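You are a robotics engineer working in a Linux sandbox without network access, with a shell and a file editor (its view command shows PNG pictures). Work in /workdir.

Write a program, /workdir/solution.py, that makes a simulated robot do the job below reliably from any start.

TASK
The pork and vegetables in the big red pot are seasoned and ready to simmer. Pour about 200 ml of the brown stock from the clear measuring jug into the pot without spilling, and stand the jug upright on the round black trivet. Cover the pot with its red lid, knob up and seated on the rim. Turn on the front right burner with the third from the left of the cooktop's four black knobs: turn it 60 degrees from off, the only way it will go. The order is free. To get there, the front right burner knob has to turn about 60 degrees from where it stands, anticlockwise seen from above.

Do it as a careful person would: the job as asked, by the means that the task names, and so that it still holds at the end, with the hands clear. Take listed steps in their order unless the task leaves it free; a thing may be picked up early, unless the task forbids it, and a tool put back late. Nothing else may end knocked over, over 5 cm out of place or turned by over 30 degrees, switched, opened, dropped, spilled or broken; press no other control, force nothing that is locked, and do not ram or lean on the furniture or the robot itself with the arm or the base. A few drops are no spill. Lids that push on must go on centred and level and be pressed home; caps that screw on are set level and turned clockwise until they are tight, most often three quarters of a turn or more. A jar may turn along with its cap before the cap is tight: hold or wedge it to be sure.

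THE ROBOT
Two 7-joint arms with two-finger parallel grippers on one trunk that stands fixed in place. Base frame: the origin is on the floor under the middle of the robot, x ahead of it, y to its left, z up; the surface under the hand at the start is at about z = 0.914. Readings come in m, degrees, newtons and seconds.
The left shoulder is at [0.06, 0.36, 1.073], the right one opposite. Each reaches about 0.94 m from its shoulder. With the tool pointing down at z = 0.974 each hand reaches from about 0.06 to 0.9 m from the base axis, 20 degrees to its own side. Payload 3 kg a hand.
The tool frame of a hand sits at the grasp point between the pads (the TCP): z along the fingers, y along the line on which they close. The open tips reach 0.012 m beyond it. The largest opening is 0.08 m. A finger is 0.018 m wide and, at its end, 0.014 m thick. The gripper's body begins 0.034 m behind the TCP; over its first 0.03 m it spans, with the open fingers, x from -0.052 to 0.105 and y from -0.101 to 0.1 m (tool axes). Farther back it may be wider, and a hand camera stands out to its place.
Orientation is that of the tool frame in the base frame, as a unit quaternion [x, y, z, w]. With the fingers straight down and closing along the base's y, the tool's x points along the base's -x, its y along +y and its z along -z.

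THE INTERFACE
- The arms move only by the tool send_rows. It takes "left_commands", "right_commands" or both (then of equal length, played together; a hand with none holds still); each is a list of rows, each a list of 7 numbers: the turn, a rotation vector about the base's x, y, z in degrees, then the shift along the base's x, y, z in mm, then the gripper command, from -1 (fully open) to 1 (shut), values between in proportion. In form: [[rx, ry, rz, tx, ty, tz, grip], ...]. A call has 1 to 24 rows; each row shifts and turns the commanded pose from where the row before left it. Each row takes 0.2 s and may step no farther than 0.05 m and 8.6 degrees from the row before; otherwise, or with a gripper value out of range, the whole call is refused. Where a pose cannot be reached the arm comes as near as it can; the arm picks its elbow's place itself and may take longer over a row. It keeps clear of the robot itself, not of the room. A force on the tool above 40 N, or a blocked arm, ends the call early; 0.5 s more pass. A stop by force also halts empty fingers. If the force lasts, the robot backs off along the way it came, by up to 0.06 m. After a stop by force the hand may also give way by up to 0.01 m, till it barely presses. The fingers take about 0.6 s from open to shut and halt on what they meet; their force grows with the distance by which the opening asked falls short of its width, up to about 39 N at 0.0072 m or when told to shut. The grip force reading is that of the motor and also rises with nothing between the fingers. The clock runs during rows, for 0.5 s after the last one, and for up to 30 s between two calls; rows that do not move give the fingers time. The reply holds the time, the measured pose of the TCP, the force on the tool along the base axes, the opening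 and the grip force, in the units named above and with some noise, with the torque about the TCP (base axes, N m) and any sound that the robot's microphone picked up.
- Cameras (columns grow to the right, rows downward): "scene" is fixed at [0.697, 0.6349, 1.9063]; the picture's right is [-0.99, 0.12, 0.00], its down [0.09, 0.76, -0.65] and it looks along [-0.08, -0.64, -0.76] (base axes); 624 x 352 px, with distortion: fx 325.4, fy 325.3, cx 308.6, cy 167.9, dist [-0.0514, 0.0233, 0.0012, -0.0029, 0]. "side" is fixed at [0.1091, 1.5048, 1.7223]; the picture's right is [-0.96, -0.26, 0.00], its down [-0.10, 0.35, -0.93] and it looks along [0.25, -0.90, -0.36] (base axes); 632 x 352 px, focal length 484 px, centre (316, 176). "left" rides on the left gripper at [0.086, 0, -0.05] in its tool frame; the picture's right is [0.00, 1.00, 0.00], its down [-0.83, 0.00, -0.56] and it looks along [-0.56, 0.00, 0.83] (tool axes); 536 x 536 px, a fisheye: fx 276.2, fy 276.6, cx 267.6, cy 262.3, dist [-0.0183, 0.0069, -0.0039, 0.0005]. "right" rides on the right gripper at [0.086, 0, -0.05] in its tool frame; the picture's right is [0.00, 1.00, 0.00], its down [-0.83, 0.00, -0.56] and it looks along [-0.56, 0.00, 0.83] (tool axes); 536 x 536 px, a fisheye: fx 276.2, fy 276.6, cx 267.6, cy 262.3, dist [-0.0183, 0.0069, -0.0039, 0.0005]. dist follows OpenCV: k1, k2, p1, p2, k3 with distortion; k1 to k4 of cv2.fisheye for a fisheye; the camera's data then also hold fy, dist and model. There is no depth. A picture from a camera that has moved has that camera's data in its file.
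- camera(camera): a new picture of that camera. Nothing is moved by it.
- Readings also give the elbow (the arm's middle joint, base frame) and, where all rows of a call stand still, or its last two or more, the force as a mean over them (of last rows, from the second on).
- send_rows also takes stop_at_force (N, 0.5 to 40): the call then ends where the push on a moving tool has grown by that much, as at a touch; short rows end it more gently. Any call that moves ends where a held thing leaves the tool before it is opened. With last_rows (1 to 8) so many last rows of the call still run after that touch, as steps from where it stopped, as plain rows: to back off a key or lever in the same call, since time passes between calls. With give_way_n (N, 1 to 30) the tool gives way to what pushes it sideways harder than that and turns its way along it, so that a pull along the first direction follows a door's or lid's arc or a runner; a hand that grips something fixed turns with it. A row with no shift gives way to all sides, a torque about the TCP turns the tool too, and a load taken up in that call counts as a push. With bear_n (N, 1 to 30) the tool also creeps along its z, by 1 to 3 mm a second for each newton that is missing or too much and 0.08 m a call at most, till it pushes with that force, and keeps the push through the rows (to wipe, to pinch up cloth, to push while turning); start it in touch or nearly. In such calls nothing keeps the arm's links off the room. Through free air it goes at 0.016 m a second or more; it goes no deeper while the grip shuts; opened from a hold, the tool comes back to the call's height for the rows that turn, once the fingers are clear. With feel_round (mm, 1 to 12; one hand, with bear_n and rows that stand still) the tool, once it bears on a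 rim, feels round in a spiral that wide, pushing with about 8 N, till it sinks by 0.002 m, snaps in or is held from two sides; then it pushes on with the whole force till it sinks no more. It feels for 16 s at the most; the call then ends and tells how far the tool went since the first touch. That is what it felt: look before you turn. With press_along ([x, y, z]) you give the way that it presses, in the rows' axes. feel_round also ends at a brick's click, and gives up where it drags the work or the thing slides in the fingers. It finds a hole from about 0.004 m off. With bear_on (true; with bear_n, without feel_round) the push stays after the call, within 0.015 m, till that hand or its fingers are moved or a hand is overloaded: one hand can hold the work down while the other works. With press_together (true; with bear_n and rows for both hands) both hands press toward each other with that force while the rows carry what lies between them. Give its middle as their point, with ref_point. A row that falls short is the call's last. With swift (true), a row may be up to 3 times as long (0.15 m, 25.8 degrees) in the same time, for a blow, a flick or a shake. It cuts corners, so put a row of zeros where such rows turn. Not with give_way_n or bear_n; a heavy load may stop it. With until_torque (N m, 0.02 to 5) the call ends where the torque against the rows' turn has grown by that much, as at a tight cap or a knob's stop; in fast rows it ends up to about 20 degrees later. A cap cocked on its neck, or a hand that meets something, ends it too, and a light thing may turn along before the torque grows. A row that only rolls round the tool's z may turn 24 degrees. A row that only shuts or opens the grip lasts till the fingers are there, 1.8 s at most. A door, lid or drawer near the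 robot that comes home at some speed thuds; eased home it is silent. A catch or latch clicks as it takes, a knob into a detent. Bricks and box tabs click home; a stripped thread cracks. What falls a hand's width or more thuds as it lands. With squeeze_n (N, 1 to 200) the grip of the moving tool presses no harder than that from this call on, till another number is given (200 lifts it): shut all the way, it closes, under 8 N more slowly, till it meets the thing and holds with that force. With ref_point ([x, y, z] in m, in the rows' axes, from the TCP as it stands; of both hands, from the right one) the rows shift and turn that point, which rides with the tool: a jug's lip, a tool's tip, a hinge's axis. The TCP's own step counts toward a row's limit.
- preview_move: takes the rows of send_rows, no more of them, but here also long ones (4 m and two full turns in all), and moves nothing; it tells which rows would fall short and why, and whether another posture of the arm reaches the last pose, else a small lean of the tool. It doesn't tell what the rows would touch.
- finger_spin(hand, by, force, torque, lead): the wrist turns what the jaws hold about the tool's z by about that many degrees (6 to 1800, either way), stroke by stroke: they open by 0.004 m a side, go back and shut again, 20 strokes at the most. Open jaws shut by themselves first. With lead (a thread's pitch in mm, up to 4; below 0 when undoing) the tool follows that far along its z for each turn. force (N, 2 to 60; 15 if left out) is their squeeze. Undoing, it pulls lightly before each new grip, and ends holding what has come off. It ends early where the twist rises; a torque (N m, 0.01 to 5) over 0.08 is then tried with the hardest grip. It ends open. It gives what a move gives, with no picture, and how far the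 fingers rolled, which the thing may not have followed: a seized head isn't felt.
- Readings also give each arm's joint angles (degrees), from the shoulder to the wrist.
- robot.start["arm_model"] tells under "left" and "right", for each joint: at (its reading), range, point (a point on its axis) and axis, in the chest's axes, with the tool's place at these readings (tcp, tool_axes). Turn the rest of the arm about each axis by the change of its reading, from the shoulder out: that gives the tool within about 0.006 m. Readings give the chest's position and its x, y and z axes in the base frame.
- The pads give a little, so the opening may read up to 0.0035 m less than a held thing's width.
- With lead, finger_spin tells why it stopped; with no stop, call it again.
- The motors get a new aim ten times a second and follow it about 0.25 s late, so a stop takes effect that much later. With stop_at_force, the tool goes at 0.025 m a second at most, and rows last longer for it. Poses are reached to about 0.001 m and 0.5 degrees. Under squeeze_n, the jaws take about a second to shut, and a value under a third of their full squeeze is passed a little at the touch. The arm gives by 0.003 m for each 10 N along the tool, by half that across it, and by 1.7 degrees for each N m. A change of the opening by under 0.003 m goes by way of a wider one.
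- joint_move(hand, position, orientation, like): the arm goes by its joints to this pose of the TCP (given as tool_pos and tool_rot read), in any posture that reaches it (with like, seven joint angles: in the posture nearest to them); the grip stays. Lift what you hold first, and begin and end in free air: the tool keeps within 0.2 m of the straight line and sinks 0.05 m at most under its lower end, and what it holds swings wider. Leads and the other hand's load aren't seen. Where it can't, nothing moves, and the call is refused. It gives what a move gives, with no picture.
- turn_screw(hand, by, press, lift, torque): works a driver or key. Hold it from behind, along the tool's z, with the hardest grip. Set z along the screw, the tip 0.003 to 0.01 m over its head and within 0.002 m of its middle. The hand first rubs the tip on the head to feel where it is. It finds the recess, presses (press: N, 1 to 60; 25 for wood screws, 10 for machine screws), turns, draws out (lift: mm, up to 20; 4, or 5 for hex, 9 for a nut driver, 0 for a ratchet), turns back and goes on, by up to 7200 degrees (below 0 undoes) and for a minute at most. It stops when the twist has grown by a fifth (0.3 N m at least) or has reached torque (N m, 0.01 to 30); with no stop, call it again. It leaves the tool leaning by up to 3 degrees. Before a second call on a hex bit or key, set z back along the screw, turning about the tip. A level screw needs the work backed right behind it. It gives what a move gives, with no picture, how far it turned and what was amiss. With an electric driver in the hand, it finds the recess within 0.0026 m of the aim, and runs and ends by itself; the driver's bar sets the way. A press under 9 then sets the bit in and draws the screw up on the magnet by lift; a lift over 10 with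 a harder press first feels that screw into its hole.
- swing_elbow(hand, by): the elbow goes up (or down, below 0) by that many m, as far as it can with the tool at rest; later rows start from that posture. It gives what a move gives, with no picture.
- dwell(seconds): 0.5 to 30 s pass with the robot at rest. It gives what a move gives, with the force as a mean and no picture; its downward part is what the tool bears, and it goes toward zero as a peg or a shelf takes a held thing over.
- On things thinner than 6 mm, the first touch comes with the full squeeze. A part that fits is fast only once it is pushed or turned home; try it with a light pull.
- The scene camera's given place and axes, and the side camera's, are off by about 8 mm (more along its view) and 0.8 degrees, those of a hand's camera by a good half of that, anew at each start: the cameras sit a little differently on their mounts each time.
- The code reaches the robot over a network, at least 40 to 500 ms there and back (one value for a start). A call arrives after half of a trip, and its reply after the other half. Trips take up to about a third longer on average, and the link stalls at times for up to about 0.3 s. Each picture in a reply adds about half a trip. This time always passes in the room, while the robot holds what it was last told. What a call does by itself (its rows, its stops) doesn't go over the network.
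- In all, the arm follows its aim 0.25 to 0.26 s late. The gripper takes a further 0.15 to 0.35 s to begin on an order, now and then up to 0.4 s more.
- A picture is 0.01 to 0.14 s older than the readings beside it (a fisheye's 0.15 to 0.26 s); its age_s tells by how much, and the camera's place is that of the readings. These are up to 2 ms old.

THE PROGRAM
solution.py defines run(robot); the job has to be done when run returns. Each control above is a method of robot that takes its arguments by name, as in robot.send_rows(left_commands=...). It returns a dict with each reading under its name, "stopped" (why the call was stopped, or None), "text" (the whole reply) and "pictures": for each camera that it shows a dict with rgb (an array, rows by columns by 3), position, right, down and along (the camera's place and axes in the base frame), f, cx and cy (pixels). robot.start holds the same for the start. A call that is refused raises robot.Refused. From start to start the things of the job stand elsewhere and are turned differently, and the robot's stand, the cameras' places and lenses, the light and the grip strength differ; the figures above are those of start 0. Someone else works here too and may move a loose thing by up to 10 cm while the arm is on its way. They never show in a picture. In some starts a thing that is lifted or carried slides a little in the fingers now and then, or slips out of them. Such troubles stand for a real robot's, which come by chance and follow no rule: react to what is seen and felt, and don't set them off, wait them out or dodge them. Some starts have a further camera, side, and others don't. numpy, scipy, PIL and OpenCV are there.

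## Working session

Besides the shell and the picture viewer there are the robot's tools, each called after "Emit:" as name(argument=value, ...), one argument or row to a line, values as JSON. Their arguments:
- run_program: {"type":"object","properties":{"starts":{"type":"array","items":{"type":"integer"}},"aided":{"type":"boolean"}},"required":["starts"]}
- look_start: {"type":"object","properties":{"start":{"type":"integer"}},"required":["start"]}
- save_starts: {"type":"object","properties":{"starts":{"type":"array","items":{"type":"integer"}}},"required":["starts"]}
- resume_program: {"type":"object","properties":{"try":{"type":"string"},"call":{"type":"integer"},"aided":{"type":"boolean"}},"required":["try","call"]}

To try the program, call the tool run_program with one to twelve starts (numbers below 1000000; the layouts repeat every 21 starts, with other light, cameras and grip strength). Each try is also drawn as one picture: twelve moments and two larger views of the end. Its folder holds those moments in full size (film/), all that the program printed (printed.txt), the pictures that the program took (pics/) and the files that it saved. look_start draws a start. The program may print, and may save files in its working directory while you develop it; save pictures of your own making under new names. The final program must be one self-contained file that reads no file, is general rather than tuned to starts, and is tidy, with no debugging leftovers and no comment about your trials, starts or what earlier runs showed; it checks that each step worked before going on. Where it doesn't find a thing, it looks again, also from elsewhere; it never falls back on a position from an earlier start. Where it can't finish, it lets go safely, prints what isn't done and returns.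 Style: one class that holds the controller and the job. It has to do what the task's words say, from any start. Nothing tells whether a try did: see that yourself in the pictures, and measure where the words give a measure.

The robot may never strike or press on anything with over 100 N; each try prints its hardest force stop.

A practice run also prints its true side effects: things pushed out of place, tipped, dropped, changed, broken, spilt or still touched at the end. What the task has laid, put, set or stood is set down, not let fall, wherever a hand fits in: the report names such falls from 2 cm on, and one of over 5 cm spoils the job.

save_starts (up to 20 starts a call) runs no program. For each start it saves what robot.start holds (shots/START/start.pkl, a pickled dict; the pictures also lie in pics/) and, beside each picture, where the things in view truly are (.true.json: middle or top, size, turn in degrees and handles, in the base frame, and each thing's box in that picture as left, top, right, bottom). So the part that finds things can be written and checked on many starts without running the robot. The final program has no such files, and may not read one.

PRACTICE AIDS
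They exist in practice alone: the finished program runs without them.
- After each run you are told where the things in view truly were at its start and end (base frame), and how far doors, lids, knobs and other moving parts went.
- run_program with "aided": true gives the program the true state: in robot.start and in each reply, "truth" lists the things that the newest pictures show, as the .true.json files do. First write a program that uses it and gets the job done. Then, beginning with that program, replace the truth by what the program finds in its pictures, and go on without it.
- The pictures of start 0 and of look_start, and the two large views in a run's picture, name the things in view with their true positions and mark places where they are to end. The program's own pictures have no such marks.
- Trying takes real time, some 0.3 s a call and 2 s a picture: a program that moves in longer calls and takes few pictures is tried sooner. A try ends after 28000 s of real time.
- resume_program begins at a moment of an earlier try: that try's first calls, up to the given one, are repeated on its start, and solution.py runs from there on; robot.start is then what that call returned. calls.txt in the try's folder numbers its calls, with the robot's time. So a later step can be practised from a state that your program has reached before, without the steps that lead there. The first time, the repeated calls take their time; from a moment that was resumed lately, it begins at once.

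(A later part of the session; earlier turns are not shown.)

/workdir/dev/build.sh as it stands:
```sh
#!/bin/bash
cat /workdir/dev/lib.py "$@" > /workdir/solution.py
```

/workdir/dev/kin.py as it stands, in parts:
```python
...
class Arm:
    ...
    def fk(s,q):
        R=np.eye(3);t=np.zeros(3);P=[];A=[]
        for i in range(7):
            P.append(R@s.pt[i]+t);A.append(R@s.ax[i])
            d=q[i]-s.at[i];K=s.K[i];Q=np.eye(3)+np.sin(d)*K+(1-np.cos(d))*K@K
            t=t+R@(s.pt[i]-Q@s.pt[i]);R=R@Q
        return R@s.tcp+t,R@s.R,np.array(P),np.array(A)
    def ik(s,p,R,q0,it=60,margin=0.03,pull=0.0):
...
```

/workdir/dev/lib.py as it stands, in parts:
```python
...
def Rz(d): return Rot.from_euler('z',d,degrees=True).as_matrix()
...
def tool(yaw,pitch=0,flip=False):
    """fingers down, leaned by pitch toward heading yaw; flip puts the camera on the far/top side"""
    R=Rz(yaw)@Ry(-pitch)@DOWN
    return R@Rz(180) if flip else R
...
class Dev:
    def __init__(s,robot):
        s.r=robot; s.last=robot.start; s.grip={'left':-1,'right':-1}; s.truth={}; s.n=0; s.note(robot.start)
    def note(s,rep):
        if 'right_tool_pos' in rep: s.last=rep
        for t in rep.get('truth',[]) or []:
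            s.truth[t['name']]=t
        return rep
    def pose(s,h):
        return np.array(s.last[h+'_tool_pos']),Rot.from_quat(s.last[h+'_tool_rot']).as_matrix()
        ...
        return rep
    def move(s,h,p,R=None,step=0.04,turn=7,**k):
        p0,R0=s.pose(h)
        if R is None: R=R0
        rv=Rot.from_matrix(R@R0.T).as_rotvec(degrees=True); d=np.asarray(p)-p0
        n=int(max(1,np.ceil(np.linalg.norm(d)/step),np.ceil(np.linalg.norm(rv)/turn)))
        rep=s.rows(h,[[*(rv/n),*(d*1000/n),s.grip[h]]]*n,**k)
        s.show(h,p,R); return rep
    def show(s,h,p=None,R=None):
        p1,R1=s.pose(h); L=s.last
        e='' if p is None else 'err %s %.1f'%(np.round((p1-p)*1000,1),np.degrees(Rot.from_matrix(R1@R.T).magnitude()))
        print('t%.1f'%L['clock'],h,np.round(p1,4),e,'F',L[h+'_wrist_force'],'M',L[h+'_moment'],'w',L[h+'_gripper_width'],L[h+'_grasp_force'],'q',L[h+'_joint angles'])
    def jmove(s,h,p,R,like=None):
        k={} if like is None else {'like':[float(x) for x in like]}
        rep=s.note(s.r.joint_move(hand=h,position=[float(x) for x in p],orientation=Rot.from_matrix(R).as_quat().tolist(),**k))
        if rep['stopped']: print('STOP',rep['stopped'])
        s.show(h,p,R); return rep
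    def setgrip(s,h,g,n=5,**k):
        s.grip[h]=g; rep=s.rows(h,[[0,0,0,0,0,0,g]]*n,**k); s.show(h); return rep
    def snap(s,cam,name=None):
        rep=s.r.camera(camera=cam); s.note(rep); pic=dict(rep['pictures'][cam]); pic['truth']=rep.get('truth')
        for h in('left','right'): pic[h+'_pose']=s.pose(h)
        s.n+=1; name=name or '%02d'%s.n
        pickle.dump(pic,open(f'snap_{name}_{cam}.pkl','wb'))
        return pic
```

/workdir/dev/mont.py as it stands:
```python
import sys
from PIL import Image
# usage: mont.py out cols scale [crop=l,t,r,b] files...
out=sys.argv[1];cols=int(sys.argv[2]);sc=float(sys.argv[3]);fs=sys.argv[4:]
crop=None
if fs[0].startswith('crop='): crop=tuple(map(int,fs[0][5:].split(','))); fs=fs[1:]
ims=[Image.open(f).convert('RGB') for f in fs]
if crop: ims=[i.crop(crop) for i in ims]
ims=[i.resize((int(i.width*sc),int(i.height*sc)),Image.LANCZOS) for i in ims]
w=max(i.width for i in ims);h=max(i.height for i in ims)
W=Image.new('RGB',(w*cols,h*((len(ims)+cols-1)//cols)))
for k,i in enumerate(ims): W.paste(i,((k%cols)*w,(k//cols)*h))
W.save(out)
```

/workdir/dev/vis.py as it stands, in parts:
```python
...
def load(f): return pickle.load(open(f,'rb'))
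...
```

```bash
cd /workdir/dev; cat > k1.py <<'E'
from kin import *
from lib import tool,Rz,Ry
st=pickle.load(open('../shots/0/start.pkl','rb'))
A=Arm(st,'right')
rng=np.random.default_rng(0)
def solve(p,R,n=12):
    out=[]
    for i in range(n):
        q0=A.at+rng.normal(0,0.6,7)*(i>0)*[1,.5,1,.5,2.5,1,3]; q0=np.clip(q0,A.lim[:,0],A.lim[:,1])
        q,e=A.ik(p,R,q0,pull=0.1)
        if e<1e-3:
            m=np.degrees(np.minimum(q-A.lim[:,0],A.lim[:,1]-q).min()); _,_,P,_=A.fk(q)
            out.append((m,np.degrees(q).round(),P[4].round(3),P[3].round(3)))
    out.sort(key=lambda o:-o[0]); return out
for jug in([0.55,-0.12],[0.55,0.0],[0.5,0.1]):
  for yaw in(0,30,60,90):
    for beta in(0,15,30):
        R=tool(yaw,90-beta,True); p=np.r_[jug,1.03]-0.095*Rz(yaw)[:,0]
        o=solve(p,R,8)
        print(jug,yaw,beta,len(o),*(o[0] if o else ''))
E
python3 k1.py; cd ..; python3 dev/mont.py v/m.png 2 1.5 runs/004_start0/pics/*_side.png runs/004_start0/pics/0[0-9][1-9]_right.png; ls runs/004_start0/pics/
```

```text
[0.55, -0.12] 0 0 2 4.3948317539718795 [-40. -94.  99. 168.   6. -29. -85.] [ 0.248 -0.208  1.037] [-0.128 -0.096  1.037]
[0.55, -0.12] 0 15 7 17.336112670234915 [  -5.  -25.   46.  157. -121.   34.  -24.] [ 0.276 -0.155  1.161] [-0.017 -0.294  1.383]
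[0.55, -0.12] 0 30 8 27.71868428946861 [ -35.  -43.   65.  146. -125.   -3.  -12.] [ 0.319 -0.138  1.208] [-0.051 -0.19   1.329]
[0.55, -0.12] 30 0 0
[0.55, -0.12] 30 15 6 3.891576000136774 [-37. -61.  76. 165. 160.  48.  70.] [ 0.26  -0.192  1.113] [-0.106 -0.137  1.245]
[0.55, -0.12] 30 30 7 18.972461076021112 [-13. -28.  45. 155. 145.  19.  50.] [ 0.303 -0.185  1.183] [-0.023 -0.281  1.379]
[0.55, -0.12] 60 0 8 17.26620897373647 [ 45. -11. -45. 157. 114.  69.  24.] [ 0.368 -0.363  1.11 ] [ 0.099 -0.403  1.394]
[0.55, -0.12] 60 15 7 19.415921281516663 [ 53. -20. -46. 155. 105.  44.  33.] [ 0.37  -0.335  1.155] [ 0.073 -0.44   1.389]
[0.55, -0.12] 60 30 8 20.68240885499515 [ -3. -18.  13. 153.  97.  45.  53.] [ 0.365 -0.3    1.179] [ 0.042 -0.34   1.398]
[0.55, -0.12] 90 0 5 42.84549639297802 [-11.  13.   3. 131.  83.  94.  36.] [ 0.499 -0.422  1.101] [ 0.208 -0.384  1.363]
[0.55, -0.12] 90 15 6 42.167002155958095 [ 43.   9. -50. 132.  80.  88.  41.] [ 0.492 -0.398  1.148] [ 0.179 -0.335  1.376]
[0.55, -0.12] 90 30 7 42.73902017651211 [-99. -48.  84. 131.  94. 112.  45.] [ 0.488 -0.363  1.188] [ 0.177 -0.147  1.292]
[0.55, 0.0] 0 0 8 28.372606501528324 [  32.    2.   27.  146. -117.   75.  -29.] [ 0.248 -0.043  1.107] [ 0.111 -0.283  1.386]
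[0.55, 0.0] 0 15 7 30.296388695615338 [  26.   -4.   29.  144. -108.   55.  -38.] [ 0.273 -0.055  1.15 ] [ 0.088 -0.302  1.393]
[0.55, 0.0] 0 30 8 32.483019270121375 [ 32.  -6.  17. 142. -93.  40. -53.] [ 0.302 -0.071  1.179] [ 0.084 -0.315  1.396]
[0.55, 0.0] 30 0 0
[0.55, 0.0] 30 15 6 4.585104679482123 [-36. -92.  93. 152. 159.  41. 109.] [ 0.247 -0.079  1.056] [-0.145 -0.106  1.058]
[0.55, 0.0] 30 30 7 24.022781715931686 [-37. -57.  84. 147. 137.  27.  95.] [ 0.265 -0.063  1.127] [-0.099 -0.139  1.254]
[0.55, 0.0] 60 0 7 21.702881511191155 [ 33.  -4. -12. 152. 135.  65.  21.] [ 0.372 -0.246  1.112] [ 0.117 -0.345  1.394]
[0.55, 0.0] 60 15 6 25.060426887892167 [  8.  -9.  17. 149. 128.  47.  33.] [ 0.371 -0.215  1.155] [ 0.085 -0.332  1.397]
[0.55, 0.0] 60 30 8 33.233566331302946 [ 113.  -52.  -96.  136. -130.    0. -115.] [ 0.473 -0.293  1.102] [ 0.234 -0.561  1.262]
[0.55, 0.0] 90 0 8 42.85828362645211 [-32.  17.  42. 131.  90.  76.  35.] [ 0.499 -0.302  1.102] [ 0.216 -0.394  1.358]
[0.55, 0.0] 90 15 8 42.71966511361943 [ 33.   8. -23. 131.  89.  74.  43.] [ 0.49  -0.278  1.145] [ 0.175 -0.324  1.376]
[0.55, 0.0] 90 30 6 43.85461200630629 [-86. -25.  94. 130.  91.  81.  52.] [ 0.481 -0.247  1.181] [ 0.131 -0.216  1.357]
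[0.5, 0.1] 0 0 6 41.60696382634567 [-39. -36. 105. 132. -88.  50. -31.] [0.198 0.054 1.105] [-0.047 -0.169  1.316]
[0.5, 0.1] 0 15 7 41.44602792602896 [ 41.   7.  27. 133. -98.  67. -43.] [0.222 0.04  1.145] [ 0.117 -0.259  1.378]
[0.5, 0.1] 0 30 3 42.94519604161762 [ 18.   4.  47. 131. -85.  54. -55.] [0.251 0.028 1.177] [ 0.117 -0.278  1.384]
[0.5, 0.1] 30 0 1 17.222450659366533 [ -31.  -44.   89.  145. -147.   39.   20.] [ 0.223 -0.025  1.113] [-0.084 -0.178  1.303]
[0.5, 0.1] 30 15 6 21.35812494514173 [  95.   -8.  -43.  145. -143.   42.  -29.] [ 0.283 -0.075  1.158] [ 0.114 -0.338  1.394]
[0.5, 0.1] 30 30 5 34.76641305439081 [  10.   -6.   38.  138. -129.   17.  -37.] [ 0.319 -0.066  1.194] [ 0.081 -0.305  1.394]
[0.5, 0.1] 60 0 3 9.795862161627545 [ 11.  -4.  27. 151. 154.  61.  15.] [ 0.329 -0.15   1.115] [ 0.105 -0.313  1.393]
[0.5, 0.1] 60 15 3 16.926484385634424 [-34. -25.  75. 148. 147.  49.  43.] [ 0.309 -0.111  1.146] [ 0.007 -0.229  1.368]
[0.5, 0.1] 60 30 7 32.8580075071943 [  2.  -7.  43. 139. 131.  21.  44.] [ 0.326 -0.08   1.189] [ 0.077 -0.303  1.394]
[0.5, 0.1] 90 0 6 39.77718015666029 [-43.  24.  68. 134.  98.  59.  29.] [ 0.457 -0.202  1.107] [ 0.228 -0.411  1.348]
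[0.5, 0.1] 90 15 5 39.849366501806365 [-11.   6.  37. 134.  98.  59.  42.] [ 0.441 -0.178  1.147] [ 0.165 -0.329  1.381]
[0.5, 0.1] 90 30 5 41.32452328999554 [ 30.   2.  -1. 133.  86.  49.  55.] [ 0.428 -0.149  1.177] [ 0.139 -0.314  1.386]
000_left.json
000_left.png
000_right.json
000_right.png
000_scene.json
000_scene.png
000_side.json
000_side.png
008_right.json
008_right.png
012_side.json
012_side.png
014_side.json
014_side.png
017_side.json
017_side.png
028_side.json
028_side.png
029_right.json
029_right.png
```

```bash
cd /workdir; python3 dev/mont.py v/m1.png 2 2.2 crop=90,200,450,480 runs/004_start0/pics/{008,029}_right.png;  python3 dev/mont.py v/m2.png 2 5 crop=240,80,400,230 runs/004_start0/pics/{012,028}_side.png; python3 dev/mont.py v/m.png 1 1 v/m1.png v/m2.png
```

```text
(no output)
```

View /workdir/v/m.png

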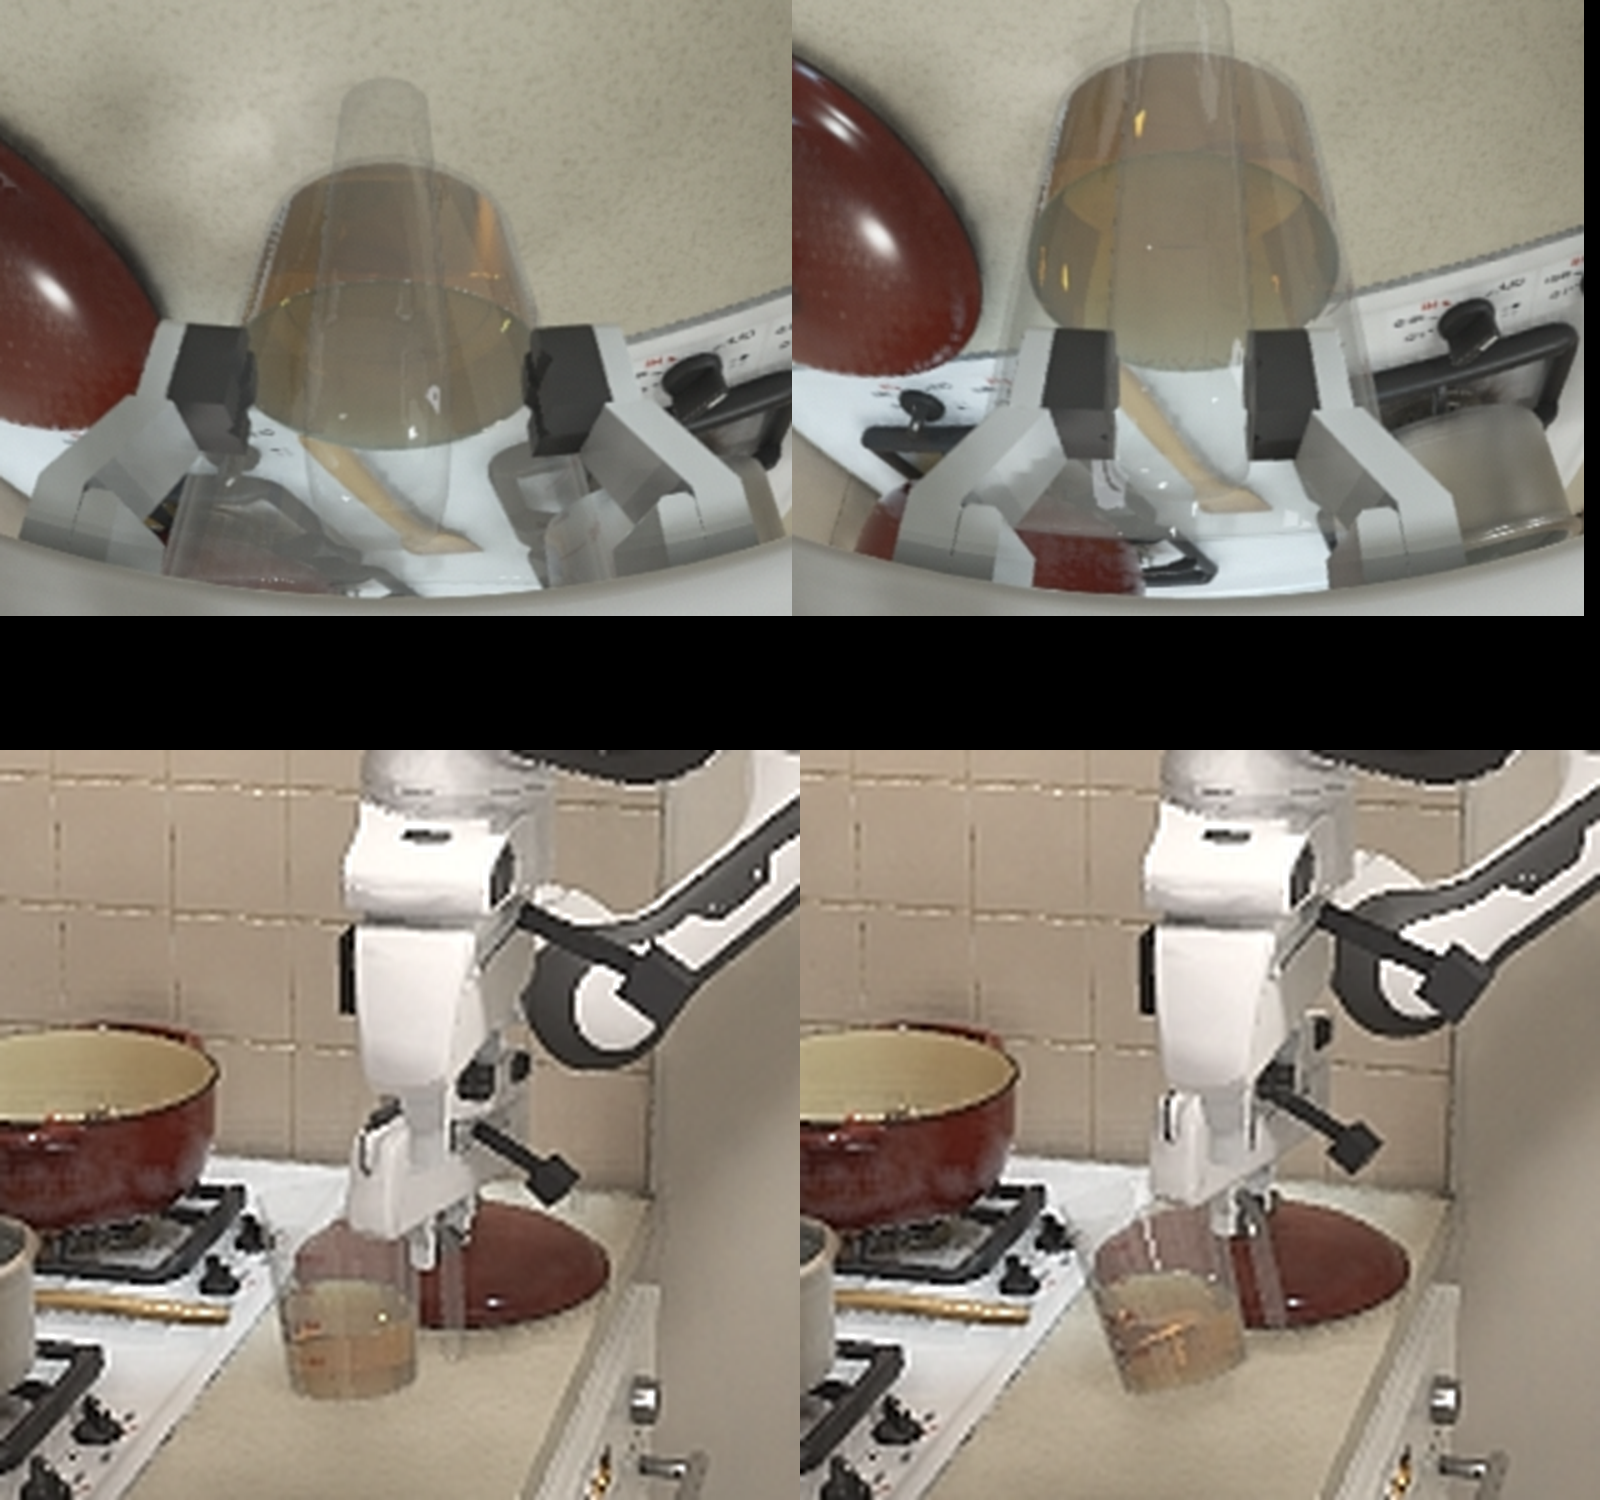

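```bash
cd /workdir/dev; cat > e3.py <<'E'

def run(robot):
    d=Dev(robot); h='right'
    d.move('left',[0.35,0.45,1.35])
    first=True
    for r_,z_,beta in [(0.095,0.085,15),(0.093,0.118,15),(0.088,0.125,15),(0.076,0.13,15),(0.076,0.13,0),(0.088,0.10,0)]:
        print('=== grasp',r_,z_,beta)
        t=d.truth['stock jug']; yaw=t['yaw']; hv=Rz(yaw)[:,0]
        ax=np.array(t['centre'])-0.0145*hv; ax[2]=0.914
        R=tool(yaw+180,90-beta,True)
        g=ax+r_*hv+[0,0,z_]
        if first:
            d.move(h,[0.45,-0.2,1.25])
            d.jmove(h,g+0.05*hv+[0,0,0.08],R,like=[20,-10,20,150,-100,50,-35]); d.setgrip(h,-0.2); first=False
        d.move(h,g+0.05*hv,R)
        d.move(h,g,R,step=0.02); d.move(h,g,R)
        d.setgrip(h,1,8)
        d.move(h,g+[0,0,0.05],R,step=0.005); d.snap('side'); print(d.truth['stock jug'])
        r=robot.dwell(seconds=15); print(r['right_mean force'],r['right_moment'])
        d.snap('side'); print(d.truth['stock jug'])
        d.move(h,g,R,step=0.004); d.setgrip(h,-0.2); d.move(h,g+0.05*hv,R); d.snap(h)
E
./build.sh e3.py
```

```text
(no output)
```

Emit:
run_program(
  starts=[0],
  aided=true,
)

```text
start 0: the program ran to its end; ended at 208 s after 76 calls; force stops 0; side effects: none; picture: runs/005_start0/film.png
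truly, at the start (base frame, m): stock jug middle [0.557, -0.123, 0.986], turned 163.0 degrees; cast iron pot middle [0.9, -0.4, 0.999], turned -98.0 degrees; trivet middle [0.524, 0.237, 0.923], turned 30.0 degrees; pot lid middle [0.54, -0.371, 0.948], turned -90.0 degrees; red pot rim top [0.9, -0.4, 1.054], turned -90.0 degrees; front right burner knob middle [0.719, -0.278, 0.925], turned to 0.0 degrees (shut 0.0, open 150.0)
truly, at the end (base frame, m): stock jug middle [0.545, -0.12, 0.986], turned 166.0 degrees; cast iron pot middle [0.9, -0.4, 0.999], turned -98.0 degrees; trivet middle [0.524, 0.237, 0.923], turned 30.0 degrees; pot lid middle [0.54, -0.371, 0.948], turned -90.0 degrees; red pot rim top [0.9, -0.4, 1.054], turned -90.0 degrees; front right burner knob middle [0.719, -0.278, 0.925], turned to 0.0 degrees (shut 0.0, open 150.0); oven mode dial middle [0.367, -0.03, 0.812], turned to 0.0 degrees (shut 0.0, open 270.0); front left burner knob middle [0.719, 0.007, 0.925], turned to 0.0 degrees (shut 0.0, open 150.0); oven temperature dial middle [0.367, -0.37, 0.812], turned to 0.0 degrees (shut 0.0, open 260.0); rear left burner knob middle [0.719, 0.107, 0.925], turned to 0.0 degrees (shut 0.0, open 150.0); rear right burner knob middle [0.719, -0.378, 0.925], turned to 0.0 degrees (shut 0.0, open 150.0); wooden spatula middle [0.839, -0.202, 0.923], turned 3.0 degrees; saucepan lid middle [0.865, -0.014, 1.059], turned 45.0 degrees
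truly, parts that move: front right burner knob turns from 0 (shut) to 150 (open) degrees: 0 at the start, 0 to 0 on the way, 0 at the end; oven mode dial turns from 0 (shut) to 270 (open) degrees: 0 at the start, 0 to 0 on the way, 0 at the end; front left burner knob turns from 0 (shut) to 150 (open) degrees: 0 at the start, 0 to 0 on the way, 0 at the end; rear left burner knob turns from 0 (shut) to 150 (open) degrees: 0 at the start, 0 to 0 on the way, 0 at the end; oven temperature dial turns from 0 (shut) to 260 (open) degrees: 0 at the start, 0 to 0 on the way, 0 at the end; rear right burner knob turns from 0 (shut) to 150 (open) degrees: 0 at the start, 0 to 0 on the way, 0 at the end
5], 'yaw': 162.0, 'tilt': 10, 'foot_top_z': [0.941, 1.114], 'handles': [[0.463, -0.09, 1.049]]}
[-0.07, 0.06, -5.98] [0.1, 0.34, -0.03]
{'name': 'stock jug', 'centre': [0.534, -0.114, 1.026], 'size': [0.173, 0.12, 0.145], 'yaw': 162.0, 'tilt': 12, 'foot_top_z': [0.937, 1.115], 'handles': [[0.461, -0.09, 1.05]]}
t171.8 right [ 0.4898 -0.097   1.0523] err [-0.7  2.   8.3] 3.2 F [-4.9, 0.8, 14.0] M [-0.42, -1.11, -0.07] w 0.0216 38.4 q [23.2, -1.3, 29.5, 147.8, -107.8, 81.6, -31.5]
t173.9 right [ 0.4914 -0.0988  1.0434]  F [-0.1, -0.1, -0.7] M [0.0, 0.02, 0.0] w 0.0477 0.2 q [22.8, -1.9, 28.9, 147.7, -106.7, 77.8, -32.1]
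t175.0 right [ 0.4428 -0.0843  1.0439] err [-0.2 -0.8 -0.1] 0.3 F [0.5, -0.4, 0.3] M [0.0, 0.0, -0.01] w 0.0477 0.2 q [26.8, -4.7, 32.8, 150.5, -99.0, 80.9, -32.6]
=== grasp 0.088 0.1 0
t176.2 right [ 0.4225 -0.0915  1.0149] err [-2.2  0.7  0.9] 0.3 F [0.0, -1.2, -0.1] M [0.0, -0.01, 0.02] w 0.0477 0.1 q [27.6, -4.1, 33.7, 155.5, -103.0, 81.1, -26.4]
t177.6 right [ 0.4758 -0.1031  1.0131] err [ 2.4  0.4 -0.9] 0.2 F [0.0, 0.3, 0.7] M [0.0, 0.02, 0.0] w 0.0477 0.0 q [23.0, -0.5, 29.3, 152.0, -112.0, 78.5, -26.0]
t178.5 right [ 0.4724 -0.1033  1.0142] err [-1.   0.2  0.2] 0.2 F [0.1, 0.3, 0.4] M [0.0, 0.0, 0.0] w 0.0477 0.0 q [23.2, -1.4, 29.4, 152.4, -111.4, 77.6, -26.4]
t181.2 right [ 0.4724 -0.1032  1.0144]  F [-0.4, -0.1, -0.6] M [-0.02, 0.02, -0.01] w 0.0216 39.2 q [23.2, -1.4, 29.4, 152.4, -111.3, 77.7, -26.4]
t183.9 right [ 0.4743 -0.1042  1.0644] err [ 0.9 -0.7  0.4] 0.2 F [-0.2, -0.4, -5.5] M [0.01, 0.26, -0.02] w 0.0216 39.3 q [23.0, -10.4, 28.2, 152.5, -109.0, 70.9, -32.5]
{'name': 'stock jug', 'centre': [0.528, -0.117, 1.006], 'size': [0.173, 0.12, 0.145], 'yaw': 167.0, 'tilt': 24, 'foot_top_z': [0.904, 1.108], 'handles': [[0.46, -0.101, 1.045]]}
[0.16, -0.28, -4.06] [-0.02, 0.1, -0.01]
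{'name': 'stock jug', 'centre': [0.528, -0.117, 1.006], 'size': [0.173, 0.12, 0.145], 'yaw': 167.0, 'tilt': 24, 'foot_top_z': [0.904, 1.108], 'handles': [[0.46, -0.101, 1.045]]}
t203.6 right [ 0.4723 -0.1026  1.0161] err [-1.1  0.9  2.1] 1.0 F [-3.8, 0.4, 3.7] M [-0.05, -0.33, 0.01] w 0.0217 39.1 q [23.2, -0.9, 29.6, 152.5, -112.1, 79.2, -25.9]
t206.6 right [ 0.4724 -0.1024  1.0159]  F [0.3, 0.1, -0.4] M [-0.02, -0.01, -0.01] w 0.0476 0.0 q [23.3, -0.8, 29.7, 152.4, -112.0, 79.4, -25.9]
t207.7 right [ 0.4245 -0.0934  1.0125] err [-0.2 -1.2 -1.5] 0.9 F [0.9, -0.3, -0.9] M [0.01, -0.02, 0.0] w 0.0476 0.1 q [27.2, -4.6, 33.3, 155.7, -103.1, 79.4, -26.9]
```

```bash
cd /workdir; cat $(ls -d runs/* | tail -1)/printed.txt | cut -c1-190
```

```text
t2.9 left [0.3501 0.4481 1.3489] err [ 0.1 -1.9 -1.1] 0.3 F [0.8, -0.3, 0.6] M [0.01, -0.03, 0.05] w 0.0799 0.1 q [31.3, -45.5, -24.0, 111.5, -17.8, 110.5, 7.4]
=== grasp 0.095 0.085 15
t5.2 right [ 0.4505 -0.2003  1.251 ] err [ 0.5 -0.3  1. ] 0.2 F [0.6, 0.0, 0.0] M [0.03, 0.01, -0.01] w 0.0802 0.1 q [-1.7, -25.7, 18.5, 116.8, 7.8, 87.7, 14.9]
t8.3 right [ 0.4319 -0.0851  1.0794] err [-0.3 -0.3  0.4] 0.1 F [-0.6, 0.4, 0.2] M [-0.02, 0.01, -0.01] w 0.0802 0.0 q [29.3, -18.8, 25.5, 151.2, -86.5, 60.3, -48.1]
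t10.4 right [ 0.432  -0.0851  1.0794]  F [-0.1, -0.1, 0.0] M [0.01, -0.01, 0.02] w 0.048 0.2 q [29.3, -18.8, 25.5, 151.2, -86.5, 60.3, -48.1]
t11.8 right [ 0.432  -0.0853  0.9983] err [-0.2 -0.5 -0.7] 0.2 F [0.0, 0.1, -0.4] M [0.01, -0.02, 0.06] w 0.048 0.1 q [28.1, -6.1, 28.3, 151.6, -94.2, 65.8, -34.6]
t13.1 right [ 0.4797 -0.099   0.9992] err [-0.3  0.5  0.2] 0.3 F [0.1, -0.1, 0.1] M [-0.03, 0.05, 0.0] w 0.048 0.1 q [24.2, -3.1, 24.5, 148.3, -101.2, 62.8, -34.7]
t14.0 right [ 0.4807 -0.0992  0.9994] err [0.7 0.3 0.4] 0.2 F [-0.1, 0.1, 0.5] M [0.02, 0.02, 0.0] w 0.048 0.0 q [24.2, -2.9, 24.5, 148.1, -100.8, 63.1, -34.9]
t16.9 right [ 0.4806 -0.0992  0.9992]  F [0.2, -0.3, -0.6] M [-0.12, 0.0, -0.08] w 0.0219 38.8 q [24.2, -2.8, 24.6, 148.1, -100.8, 63.2, -34.8]
t19.7 right [ 0.4795 -0.0991  1.0489] err [-0.5  0.4 -0.1] 0.5 F [1.2, 0.0, -6.1] M [0.13, 0.29, 0.01] w 0.0219 38.7 q [24.2, -10.8, 23.6, 148.2, -95.9, 58.6, -42.4]
{'name': 'stock jug', 'centre': [0.545, -0.12, 1.005], 'size': [0.173, 0.12, 0.145], 'yaw': 162.0, 'tilt': 23, 'foot_top_z': [0.905, 1.106], 'handles': [[0.477, -0.099, 1.043]]}
[-0.23, -0.17, -4.17] [0.05, 0.24, 0.01]
{'name': 'stock jug', 'centre': [0.545, -0.12, 1.005], 'size': [0.173, 0.12, 0.145], 'yaw': 162.0, 'tilt': 23, 'foot_top_z': [0.904, 1.106], 'handles': [[0.477, -0.099, 1.043]]}
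t39.4 right [ 0.4791 -0.0981  1.0016] err [-0.9  1.4  2.6] 1.1 F [-2.2, -0.5, 1.4] M [-0.12, -0.4, -0.05] w 0.0219 39.1 q [24.3, -2.8, 25.0, 148.2, -101.2, 64.3, -34.6]
t42.4 right [ 0.4792 -0.0983  1.0018]  F [-0.3, 0.0, 0.0] M [0.03, 0.0, -0.02] w 0.0478 0.0 q [24.2, -3.0, 25.0, 148.3, -101.1, 64.0, -34.7]
t43.5 right [ 0.4316 -0.0866  0.9962] err [-0.6 -1.8 -2.8] 0.5 F [0.3, -0.4, -0.3] M [0.02, 0.01, 0.0] w 0.0478 0.2 q [27.8, -6.1, 28.4, 151.8, -94.0, 65.5, -34.8]
=== grasp 0.093 0.118 15
t44.7 right [ 0.4323 -0.0814  1.032 ] err [ 0.5 -0.1  0. ] 0.7 F [1.1, 0.4, -1.2] M [-0.01, 0.0, 0.0] w 0.0478 0.1 q [28.2, -11.1, 28.0, 150.8, -89.4, 63.7, -40.6]
t46.1 right [ 0.4795 -0.0959  1.0327] err [0.2 0.8 0.7] 0.6 F [-0.2, 0.0, 0.0] M [0.01, 0.03, 0.02] w 0.0478 0.0 q [24.3, -7.2, 24.8, 147.5, -96.6, 62.1, -39.7]
t47.0 right [ 0.4795 -0.0957  1.0326] err [0.2 1.  0.6] 0.3 F [-0.2, 0.6, -0.6] M [-0.01, 0.01, 0.0] w 0.0478 0.0 q [24.3, -7.6, 24.5, 147.7, -96.8, 61.0, -40.1]
t49.7 right [ 0.4795 -0.0959  1.0327]  F [0.4, -0.1, 0.5] M [-0.02, 0.01, 0.03] w 0.0222 38.9 q [24.3, -7.6, 24.5, 147.7, -96.8, 61.1, -40.1]
t52.4 right [ 0.4802 -0.0974  1.0802] err [ 0.9 -0.7 -1.8] 0.1 F [1.3, 0.1, -6.0] M [0.16, 0.38, 0.03] w 0.0221 39.1 q [24.4, -14.2, 23.3, 147.1, -92.5, 58.0, -47.3]
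{'name': 'stock jug', 'centre': [0.542, -0.118, 1.016], 'size': [0.173, 0.12, 0.145], 'yaw': 162.0, 'tilt': 14, 'foot_top_z': [0.924, 1.108], 'handles': [[0.47, -0.094, 1.043]]}
[0.04, -0.05, -6.07] [0.07, 0.34, 0.01]
{'name': 'stock jug', 'centre': [0.533, -0.115, 1.007], 'size': [0.173, 0.12, 0.145], 'yaw': 162.0, 'tilt': 23, 'foot_top_z': [0.907, 1.108], 'handles': [[0.465, -0.093, 1.045]]}
t72.1 right [ 0.4779 -0.0952  1.0348] err [-1.4  1.5  2.8] 0.9 F [-1.4, 0.7, 1.2] M [-0.04, -0.27, 0.06] w 0.0219 38.5 q [24.3, -7.7, 25.1, 147.7, -96.7, 62.2, -39.9]
t75.1 right [ 0.4781 -0.0955  1.0352]  F [0.5, 0.2, 0.3] M [0.01, 0.0, -0.01] w 0.0482 0.1 q [24.3, -7.8, 25.0, 147.7, -96.6, 61.9, -40.0]
t76.2 right [ 0.4336 -0.0814  1.0287] err [ 1.8 -0.1 -3.3] 0.3 F [-1.0, 0.1, 0.2] M [-0.02, 0.0, 0.02] w 0.0482 0.1 q [27.8, -10.2, 28.5, 150.6, -89.8, 64.4, -40.2]
=== grasp 0.088 0.125 15
t77.4 right [ 0.4326 -0.0827  1.0393] err [-0.9 -0.9  0.3] 0.4 F [0.7, 0.6, 0.1] M [0.04, 0.04, 0.0] w 0.0482 0.1 q [27.9, -12.2, 28.1, 150.8, -88.7, 63.5, -42.0]
t78.8 right [ 0.48   -0.0971  1.0386] err [-1.1  0.2 -0.4] 0.4 F [-0.1, -0.6, -0.2] M [0.0, 0.01, -0.02] w 0.0482 0.0 q [24.0, -8.5, 24.7, 147.7, -96.4, 60.8, -40.3]
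t79.7 right [ 0.4805 -0.0971  1.0395] err [-0.6  0.2  0.5] 0.3 F [-0.3, 0.5, 0.2] M [0.0, 0.05, 0.0] w 0.0482 0.0 q [23.9, -8.5, 24.7, 147.6, -96.4, 61.0, -40.9]
t82.4 right [ 0.4809 -0.097   1.0395]  F [-0.2, 0.4, -0.2] M [0.04, -0.02, -0.07] w 0.0216 39.5 q [23.9, -8.4, 24.7, 147.6, -96.5, 61.0, -40.8]
t85.1 right [ 0.4809 -0.0974  1.0901] err [-0.2 -0.1  1.1] 0.3 F [-0.3, 0.1, -5.9] M [0.12, 0.34, -0.01] w 0.0216 39.3 q [24.1, -15.5, 23.2, 146.8, -91.4, 57.0, -49.4]
{'name': 'stock jug', 'centre': [0.537, -0.116, 1.021], 'size': [0.173, 0.12, 0.145], 'yaw': 162.0, 'tilt': 14, 'foot_top_z': [0.929, 1.112], 'handles': [[0.465, -0.093, 1.047]]}
[0.02, 0.08, -6.02] [0.12, 0.36, 0.01]
{'name': 'stock jug', 'centre': [0.537, -0.116, 1.02], 'size': [0.173, 0.12, 0.145], 'yaw': 162.0, 'tilt': 14, 'foot_top_z': [0.928, 1.112], 'handles': [[0.465, -0.092, 1.047]]}
t104.8 right [ 0.4812 -0.0963  1.0412] err [0.1 1.  2.2] 0.7 F [-2.0, 0.3, 2.6] M [-0.1, -0.29, 0.05] w 0.022 39.6 q [23.7, -8.5, 24.9, 147.5, -96.8, 61.2, -40.5]
t107.8 right [ 0.4814 -0.0964  1.0415]  F [0.3, 0.1, -0.4] M [0.0, 0.02, 0.01] w 0.0477 0.0 q [23.7, -8.6, 24.9, 147.5, -96.7, 61.0, -40.6]
t109.0 right [ 0.4344 -0.0834  1.0364] err [ 0.9 -1.6 -2.6] 0.5 F [0.1, -0.3, -0.2] M [-0.05, 0.0, -0.04] w 0.0477 0.1 q [27.4, -11.8, 28.3, 150.8, -89.5, 63.1, -41.1]
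=== grasp 0.076 0.13 15
t110.4 right [ 0.4461 -0.084   1.0442] err [0.1 0.5 0.2] 0.5 F [-0.1, -0.3, -0.1] M [-0.01, -0.02, 0.03] w 0.0477 0.0 q [26.6, -11.6, 27.4, 149.5, -89.9, 62.5, -42.7]
t111.7 right [ 0.4945 -0.0999  1.0436] err [ 1.   0.1 -0.4] 0.3 F [0.3, 0.3, -0.1] M [0.0, -0.01, -0.02] w 0.0477 0.1 q [22.7, -7.7, 24.0, 146.1, -97.4, 60.0, -41.7]
t112.6 right [ 0.4927 -0.0998  1.0439] err [-0.8  0.2 -0.1] 0.4 F [1.0, 0.4, 0.3] M [-0.03, 0.0, 0.03] w 0.0477 0.0 q [22.7, -8.2, 24.0, 146.6, -97.7, 59.5, -41.6]
t115.3 right [ 0.4924 -0.0998  1.0439]  F [-0.6, -1.4, -0.3] M [0.01, 0.02, 0.0] w 0.022 38.3 q [22.7, -8.3, 24.0, 146.6, -97.7, 59.4, -41.2]
t118.4 right [ 0.4934 -0.0999  1.0946] err [-0.1  0.1  0.6] 0.5 F [0.6, 0.0, -5.5] M [0.05, 0.27, -0.02] w 0.022 39.3 q [22.9, -14.6, 22.8, 145.4, -92.3, 56.5, -50.1]
{'name': 'stock jug', 'centre': [0.534, -0.114, 1.021], 'size': [0.173, 0.12, 0.145], 'yaw': 162.0, 'tilt': 17, 'foot_top_z': [0.926, 1.116], 'handles': [[0.463, -0.09, 1.051]]}
[0.04, -0.06, -6.08] [0.09, 0.23, 0.01]
{'name': 'stock jug', 'centre': [0.533, -0.113, 1.02], 'size': [0.173, 0.12, 0.145], 'yaw': 162.0, 'tilt': 18, 'foot_top_z': [0.924, 1.116], 'handles': [[0.462, -0.09, 1.052]]}
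t138.0 right [ 0.4918 -0.099   1.0485] err [-1.7  1.   4.5] 1.5 F [-3.4, 0.6, 3.8] M [-0.13, -0.31, -0.05] w 0.022 39.2 q [22.7, -8.4, 24.6, 146.6, -98.1, 60.8, -41.3]
t141.1 right [ 0.4917 -0.0992  1.0483]  F [-0.3, 0.4, -0.2] M [-0.02, 0.0, -0.01] w 0.048 0.1 q [22.7, -8.4, 24.6, 146.7, -98.1, 60.8, -41.1]
t142.2 right [ 0.4474 -0.0862  1.0404] err [ 1.4 -1.7 -3.6] 1.3 F [0.2, -0.2, -1.1] M [-0.01, -0.02, 0.02] w 0.048 0.1 q [26.0, -11.8, 27.2, 149.9, -90.5, 60.9, -42.3]
=== grasp 0.076 0.13 0
t144.0 right [ 0.4428 -0.0823  1.0445] err [-0.2  1.2  0.5] 0.5 F [-0.4, 0.2, -0.1] M [-0.04, -0.01, -0.02] w 0.048 0.2 q [27.0, -4.2, 32.9, 150.0, -98.6, 81.6, -32.6]
t145.3 right [ 0.4913 -0.0994  1.0434] err [ 0.8 -0.4 -0.6] 0.1 F [-0.1, 0.3, -0.2] M [0.01, 0.05, 0.01] w 0.048 0.1 q [22.9, -1.8, 28.8, 147.8, -106.7, 78.1, -31.9]
t146.2 right [ 0.4905 -0.0982  1.0434] err [-0.   0.8 -0.6] 0.1 F [0.0, 0.5, 0.1] M [0.05, -0.02, -0.01] w 0.048 0.0 q [23.0, -1.8, 29.0, 147.7, -106.5, 78.2, -32.0]
t149.1 right [ 0.4901 -0.099   1.0436]  F [0.5, 0.5, 0.5] M [0.03, -0.04, -0.01] w 0.0217 38.8 q [22.9, -2.0, 28.9, 148.0, -106.8, 77.9, -31.8]
t152.1 right [ 0.4891 -0.0988  1.0946] err [-1.4  0.2  0.6] 0.4 F [0.3, 0.4, -5.7] M [0.13, 0.35, 0.03] w 0.0216 39.2 q [23.0, -9.9, 28.0, 147.6, -103.6, 73.1, -38.0]
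{'name': 'stock jug', 'centre': [0.537, -0.115, 1.028], 'size': [0.173, 0.12, 0.145], 'yaw': 162.0, 'tilt': 10, 'foot_top_z': [0.941, 1.114], 'handles': [[0.463, -0.09, 1.049]]}
[-0.07, 0.06, -5.98] [0.1, 0.34, -0.03]
{'name': 'stock jug', 'centre': [0.534, -0.114, 1.026], 'size': [0.173, 0.12, 0.145], 'yaw': 162.0, 'tilt': 12, 'foot_top_z': [0.937, 1.115], 'handles': [[0.461, -0.09, 1.05]]}
t171.8 right [ 0.4898 -0.097   1.0523] err [-0.7  2.   8.3] 3.2 F [-4.9, 0.8, 14.0] M [-0.42, -1.11, -0.07] w 0.0216 38.4 q [23.2, -1.3, 29.5, 147.8, -107.8, 81.6, -31.5]
t173.9 right [ 0.4914 -0.0988  1.0434]  F [-0.1, -0.1, -0.7] M [0.0, 0.02, 0.0] w 0.0477 0.2 q [22.8, -1.9, 28.9, 147.7, -106.7, 77.8, -32.1]
t175.0 right [ 0.4428 -0.0843  1.0439] err [-0.2 -0.8 -0.1] 0.3 F [0.5, -0.4, 0.3] M [0.0, 0.0, -0.01] w 0.0477 0.2 q [26.8, -4.7, 32.8, 150.5, -99.0, 80.9, -32.6]
=== grasp 0.088 0.1 0
t176.2 right [ 0.4225 -0.0915  1.0149] err [-2.2  0.7  0.9] 0.3 F [0.0, -1.2, -0.1] M [0.0, -0.01, 0.02] w 0.0477 0.1 q [27.6, -4.1, 33.7, 155.5, -103.0, 81.1, -26.4]
t177.6 right [ 0.4758 -0.1031  1.0131] err [ 2.4  0.4 -0.9] 0.2 F [0.0, 0.3, 0.7] M [0.0, 0.02, 0.0] w 0.0477 0.0 q [23.0, -0.5, 29.3, 152.0, -112.0, 78.5, -26.0]
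t178.5 right [ 0.4724 -0.1033  1.0142] err [-1.   0.2  0.2] 0.2 F [0.1, 0.3, 0.4] M [0.0, 0.0, 0.0] w 0.0477 0.0 q [23.2, -1.4, 29.4, 152.4, -111.4, 77.6, -26.4]
t181.2 right [ 0.4724 -0.1032  1.0144]  F [-0.4, -0.1, -0.6] M [-0.02, 0.02, -0.01] w 0.0216 39.2 q [23.2, -1.4, 29.4, 152.4, -111.3, 77.7, -26.4]
t183.9 right [ 0.4743 -0.1042  1.0644] err [ 0.9 -0.7  0.4] 0.2 F [-0.2, -0.4, -5.5] M [0.01, 0.26, -0.02] w 0.0216 39.3 q [23.0, -10.4, 28.2, 152.5, -109.0, 70.9, -32.5]
{'name': 'stock jug', 'centre': [0.528, -0.117, 1.006], 'size': [0.173, 0.12, 0.145], 'yaw': 167.0, 'tilt': 24, 'foot_top_z': [0.904, 1.108], 'handles': [[0.46, -0.101, 1.045]]}
[0.16, -0.28, -4.06] [-0.02, 0.1, -0.01]
{'name': 'stock jug', 'centre': [0.528, -0.117, 1.006], 'size': [0.173, 0.12, 0.145], 'yaw': 167.0, 'tilt': 24, 'foot_top_z': [0.904, 1.108], 'handles': [[0.46, -0.101, 1.045]]}
t203.6 right [ 0.4723 -0.1026  1.0161] err [-1.1  0.9  2.1] 1.0 F [-3.8, 0.4, 3.7] M [-0.05, -0.33, 0.01] w 0.0217 39.1 q [23.2, -0.9, 29.6, 152.5, -112.1, 79.2, -25.9]
t206.6 right [ 0.4724 -0.1024  1.0159]  F [0.3, 0.1, -0.4] M [-0.02, -0.01, -0.01] w 0.0476 0.0 q [23.3, -0.8, 29.7, 152.4, -112.0, 79.4, -25.9]
t207.7 right [ 0.4245 -0.0934  1.0125] err [-0.2 -1.2 -1.5] 0.9 F [0.9, -0.3, -0.9] M [0.01, -0.02, 0.0] w 0.0476 0.1 q [27.2, -4.6, 33.3, 155.7, -103.1, 79.4, -26.9]
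```

```bash
cd /workdir/dev; python3 - <<'E'
s=open('lib.py').read()
a=s.index("    def move(s"); b=s.index("    def show(")
s=s[:a]+'''    def path(s,h,f,n,still=0,quiet=False,**k):
        """f(u)->(p,R), smooth"""
        rows=[]; p0,R0=s.cmd[h]
        for i in range(1,n+1):
            u=i/n; u=0.5-0.5*np.cos(np.pi*u) if n>2 else u
            p,R=f(u); rows.append([*Rot.from_matrix(R@R0.T).as_rotvec(degrees=True),*((p-p0)*1000),s.grip[h]]); p0,R0=p,R
        rows+=[[0,0,0,0,0,0,s.grip[h]]]*still
        rep=s.rows(h,rows,**k)
        s.cmd[h]=s.pose(h) if rep['stopped'] else (p0,R0)
        if not quiet: s.show(h,p0,R0)
        return rep
    def move(s,h,p,R=None,step=0.03,turn=5,about=(0,0,0),**k):
        p0,R0=s.cmd[h]; p=np.asarray(p,float); a=np.asarray(about,float)
        if R is None: R=R0
        rv=Rot.from_matrix(R@R0.T).as_rotvec(); c0=p0+R0@a; c1=p+R@a
        n=int(max(1,np.ceil(np.linalg.norm(p-p0)/step),np.ceil(np.degrees(np.linalg.norm(rv))/turn)))
        def f(u):
            Q=Rot.from_rotvec(rv*u).as_matrix()@R0
            return c0+u*(c1-c0)-Q@a,Q
        return s.path(h,f,n,**k)
    def pivot(s,h,c,rv,shift=(0,0,0),turn=3,**k):
        p0,R0=s.cmd[h]; Q=Rot.from_rotvec(rv,degrees=True).as_matrix()
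        return s.move(h,c+Q@(p0-c)+shift,Q@R0,about=R0.T@(c-p0),turn=turn,**k)
    def jug(s):
        t=s.truth['stock jug']; return 'jug c%s yaw %s tilt %s ft %s h %s'%(t['centre'],t['yaw'],t['tilt'],t['foot_top_z'],t['handles'][0])
    def dwell(s,t,h='right'):
        r=s.note(s.r.dwell(seconds=t)); print('dwell',r['clock'],r[h+'_mean force'],r[h+'_moment'],s.jug()); return r
'''+s[b:]
s=s.replace("s.n=0; s.note(robot.start)","s.n=0; s.note(robot.start); s.cmd={h:s.pose(h) for h in('left','right')}")
s=s.replace("        s.show(h,p,R); return rep\n    def setgrip","        s.cmd[h]=(np.asarray(p,float),R); s.show(h,p,R); return rep\n    def setgrip")
s=s.replace("L[h+'_grasp_force'],'q',L[h+'_joint angles'])","'q',np.round(L[h+'_joint angles']).astype(int))").replace("print('t%.1f'%L['clock'],h,","print('t%.1f'%L['clock'],h[0],")
open('lib.py','w').write(s)
E
cat > e4.py <<'E'

def run(robot):
    d=Dev(robot); h='right'
    d.move('left',[0.3,0.6,1.35])
    first=True
    for r_,z_,beta,pre in [(0.076,0.13,-10,0),(0.080,0.128,-10,0),(0.088,0.125,0,30),(0.078,0.13,0,30)]:
        print('=== grasp',r_,z_,beta,pre)
        t=d.truth['stock jug']; yaw=t['yaw']; hv=Rz(yaw)[:,0]; side=Rz(yaw+180)[:,1]
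        ax=np.array(t['centre'])-0.0145*hv; ax[2]=0.914
        R=tool(yaw+180,90-beta,True)
        g=ax+r_*hv+[0,0,z_]
        if first:
            d.move(h,[0.45,-0.2,1.25])
            d.jmove(h,g+0.05*hv+[0,0,0.08],R,like=[20,-10,20,150,-100,50,-35]); d.setgrip(h,-0.2); first=False
        d.move(h,g+0.05*hv,R,quiet=True)
        d.move(h,g,R,step=0.01,still=2)
        d.setgrip(h,1,6); d.snap(h); print(d.jug())
        if pre: d.pivot(h,ax-0.047*hv,side*pre); print(d.jug())
        d.move(h,d.cmd[h][0]+[0,0,0.05],step=0.005)
        d.dwell(1); d.dwell(10); d.dwell(20); d.snap(h); d.snap('side')
        if pre:
            d.move(h,d.cmd[h][0]-[0,0,0.05],step=0.005); print(d.jug())
            d.pivot(h,ax-0.047*hv,-side*pre)
        else: d.move(h,g,R,step=0.004)
        print(d.jug())
        d.setgrip(h,-0.2); d.move(h,g+0.05*hv,R,quiet=True)
E
./build.sh e4.py
```

```text
(no output)
```

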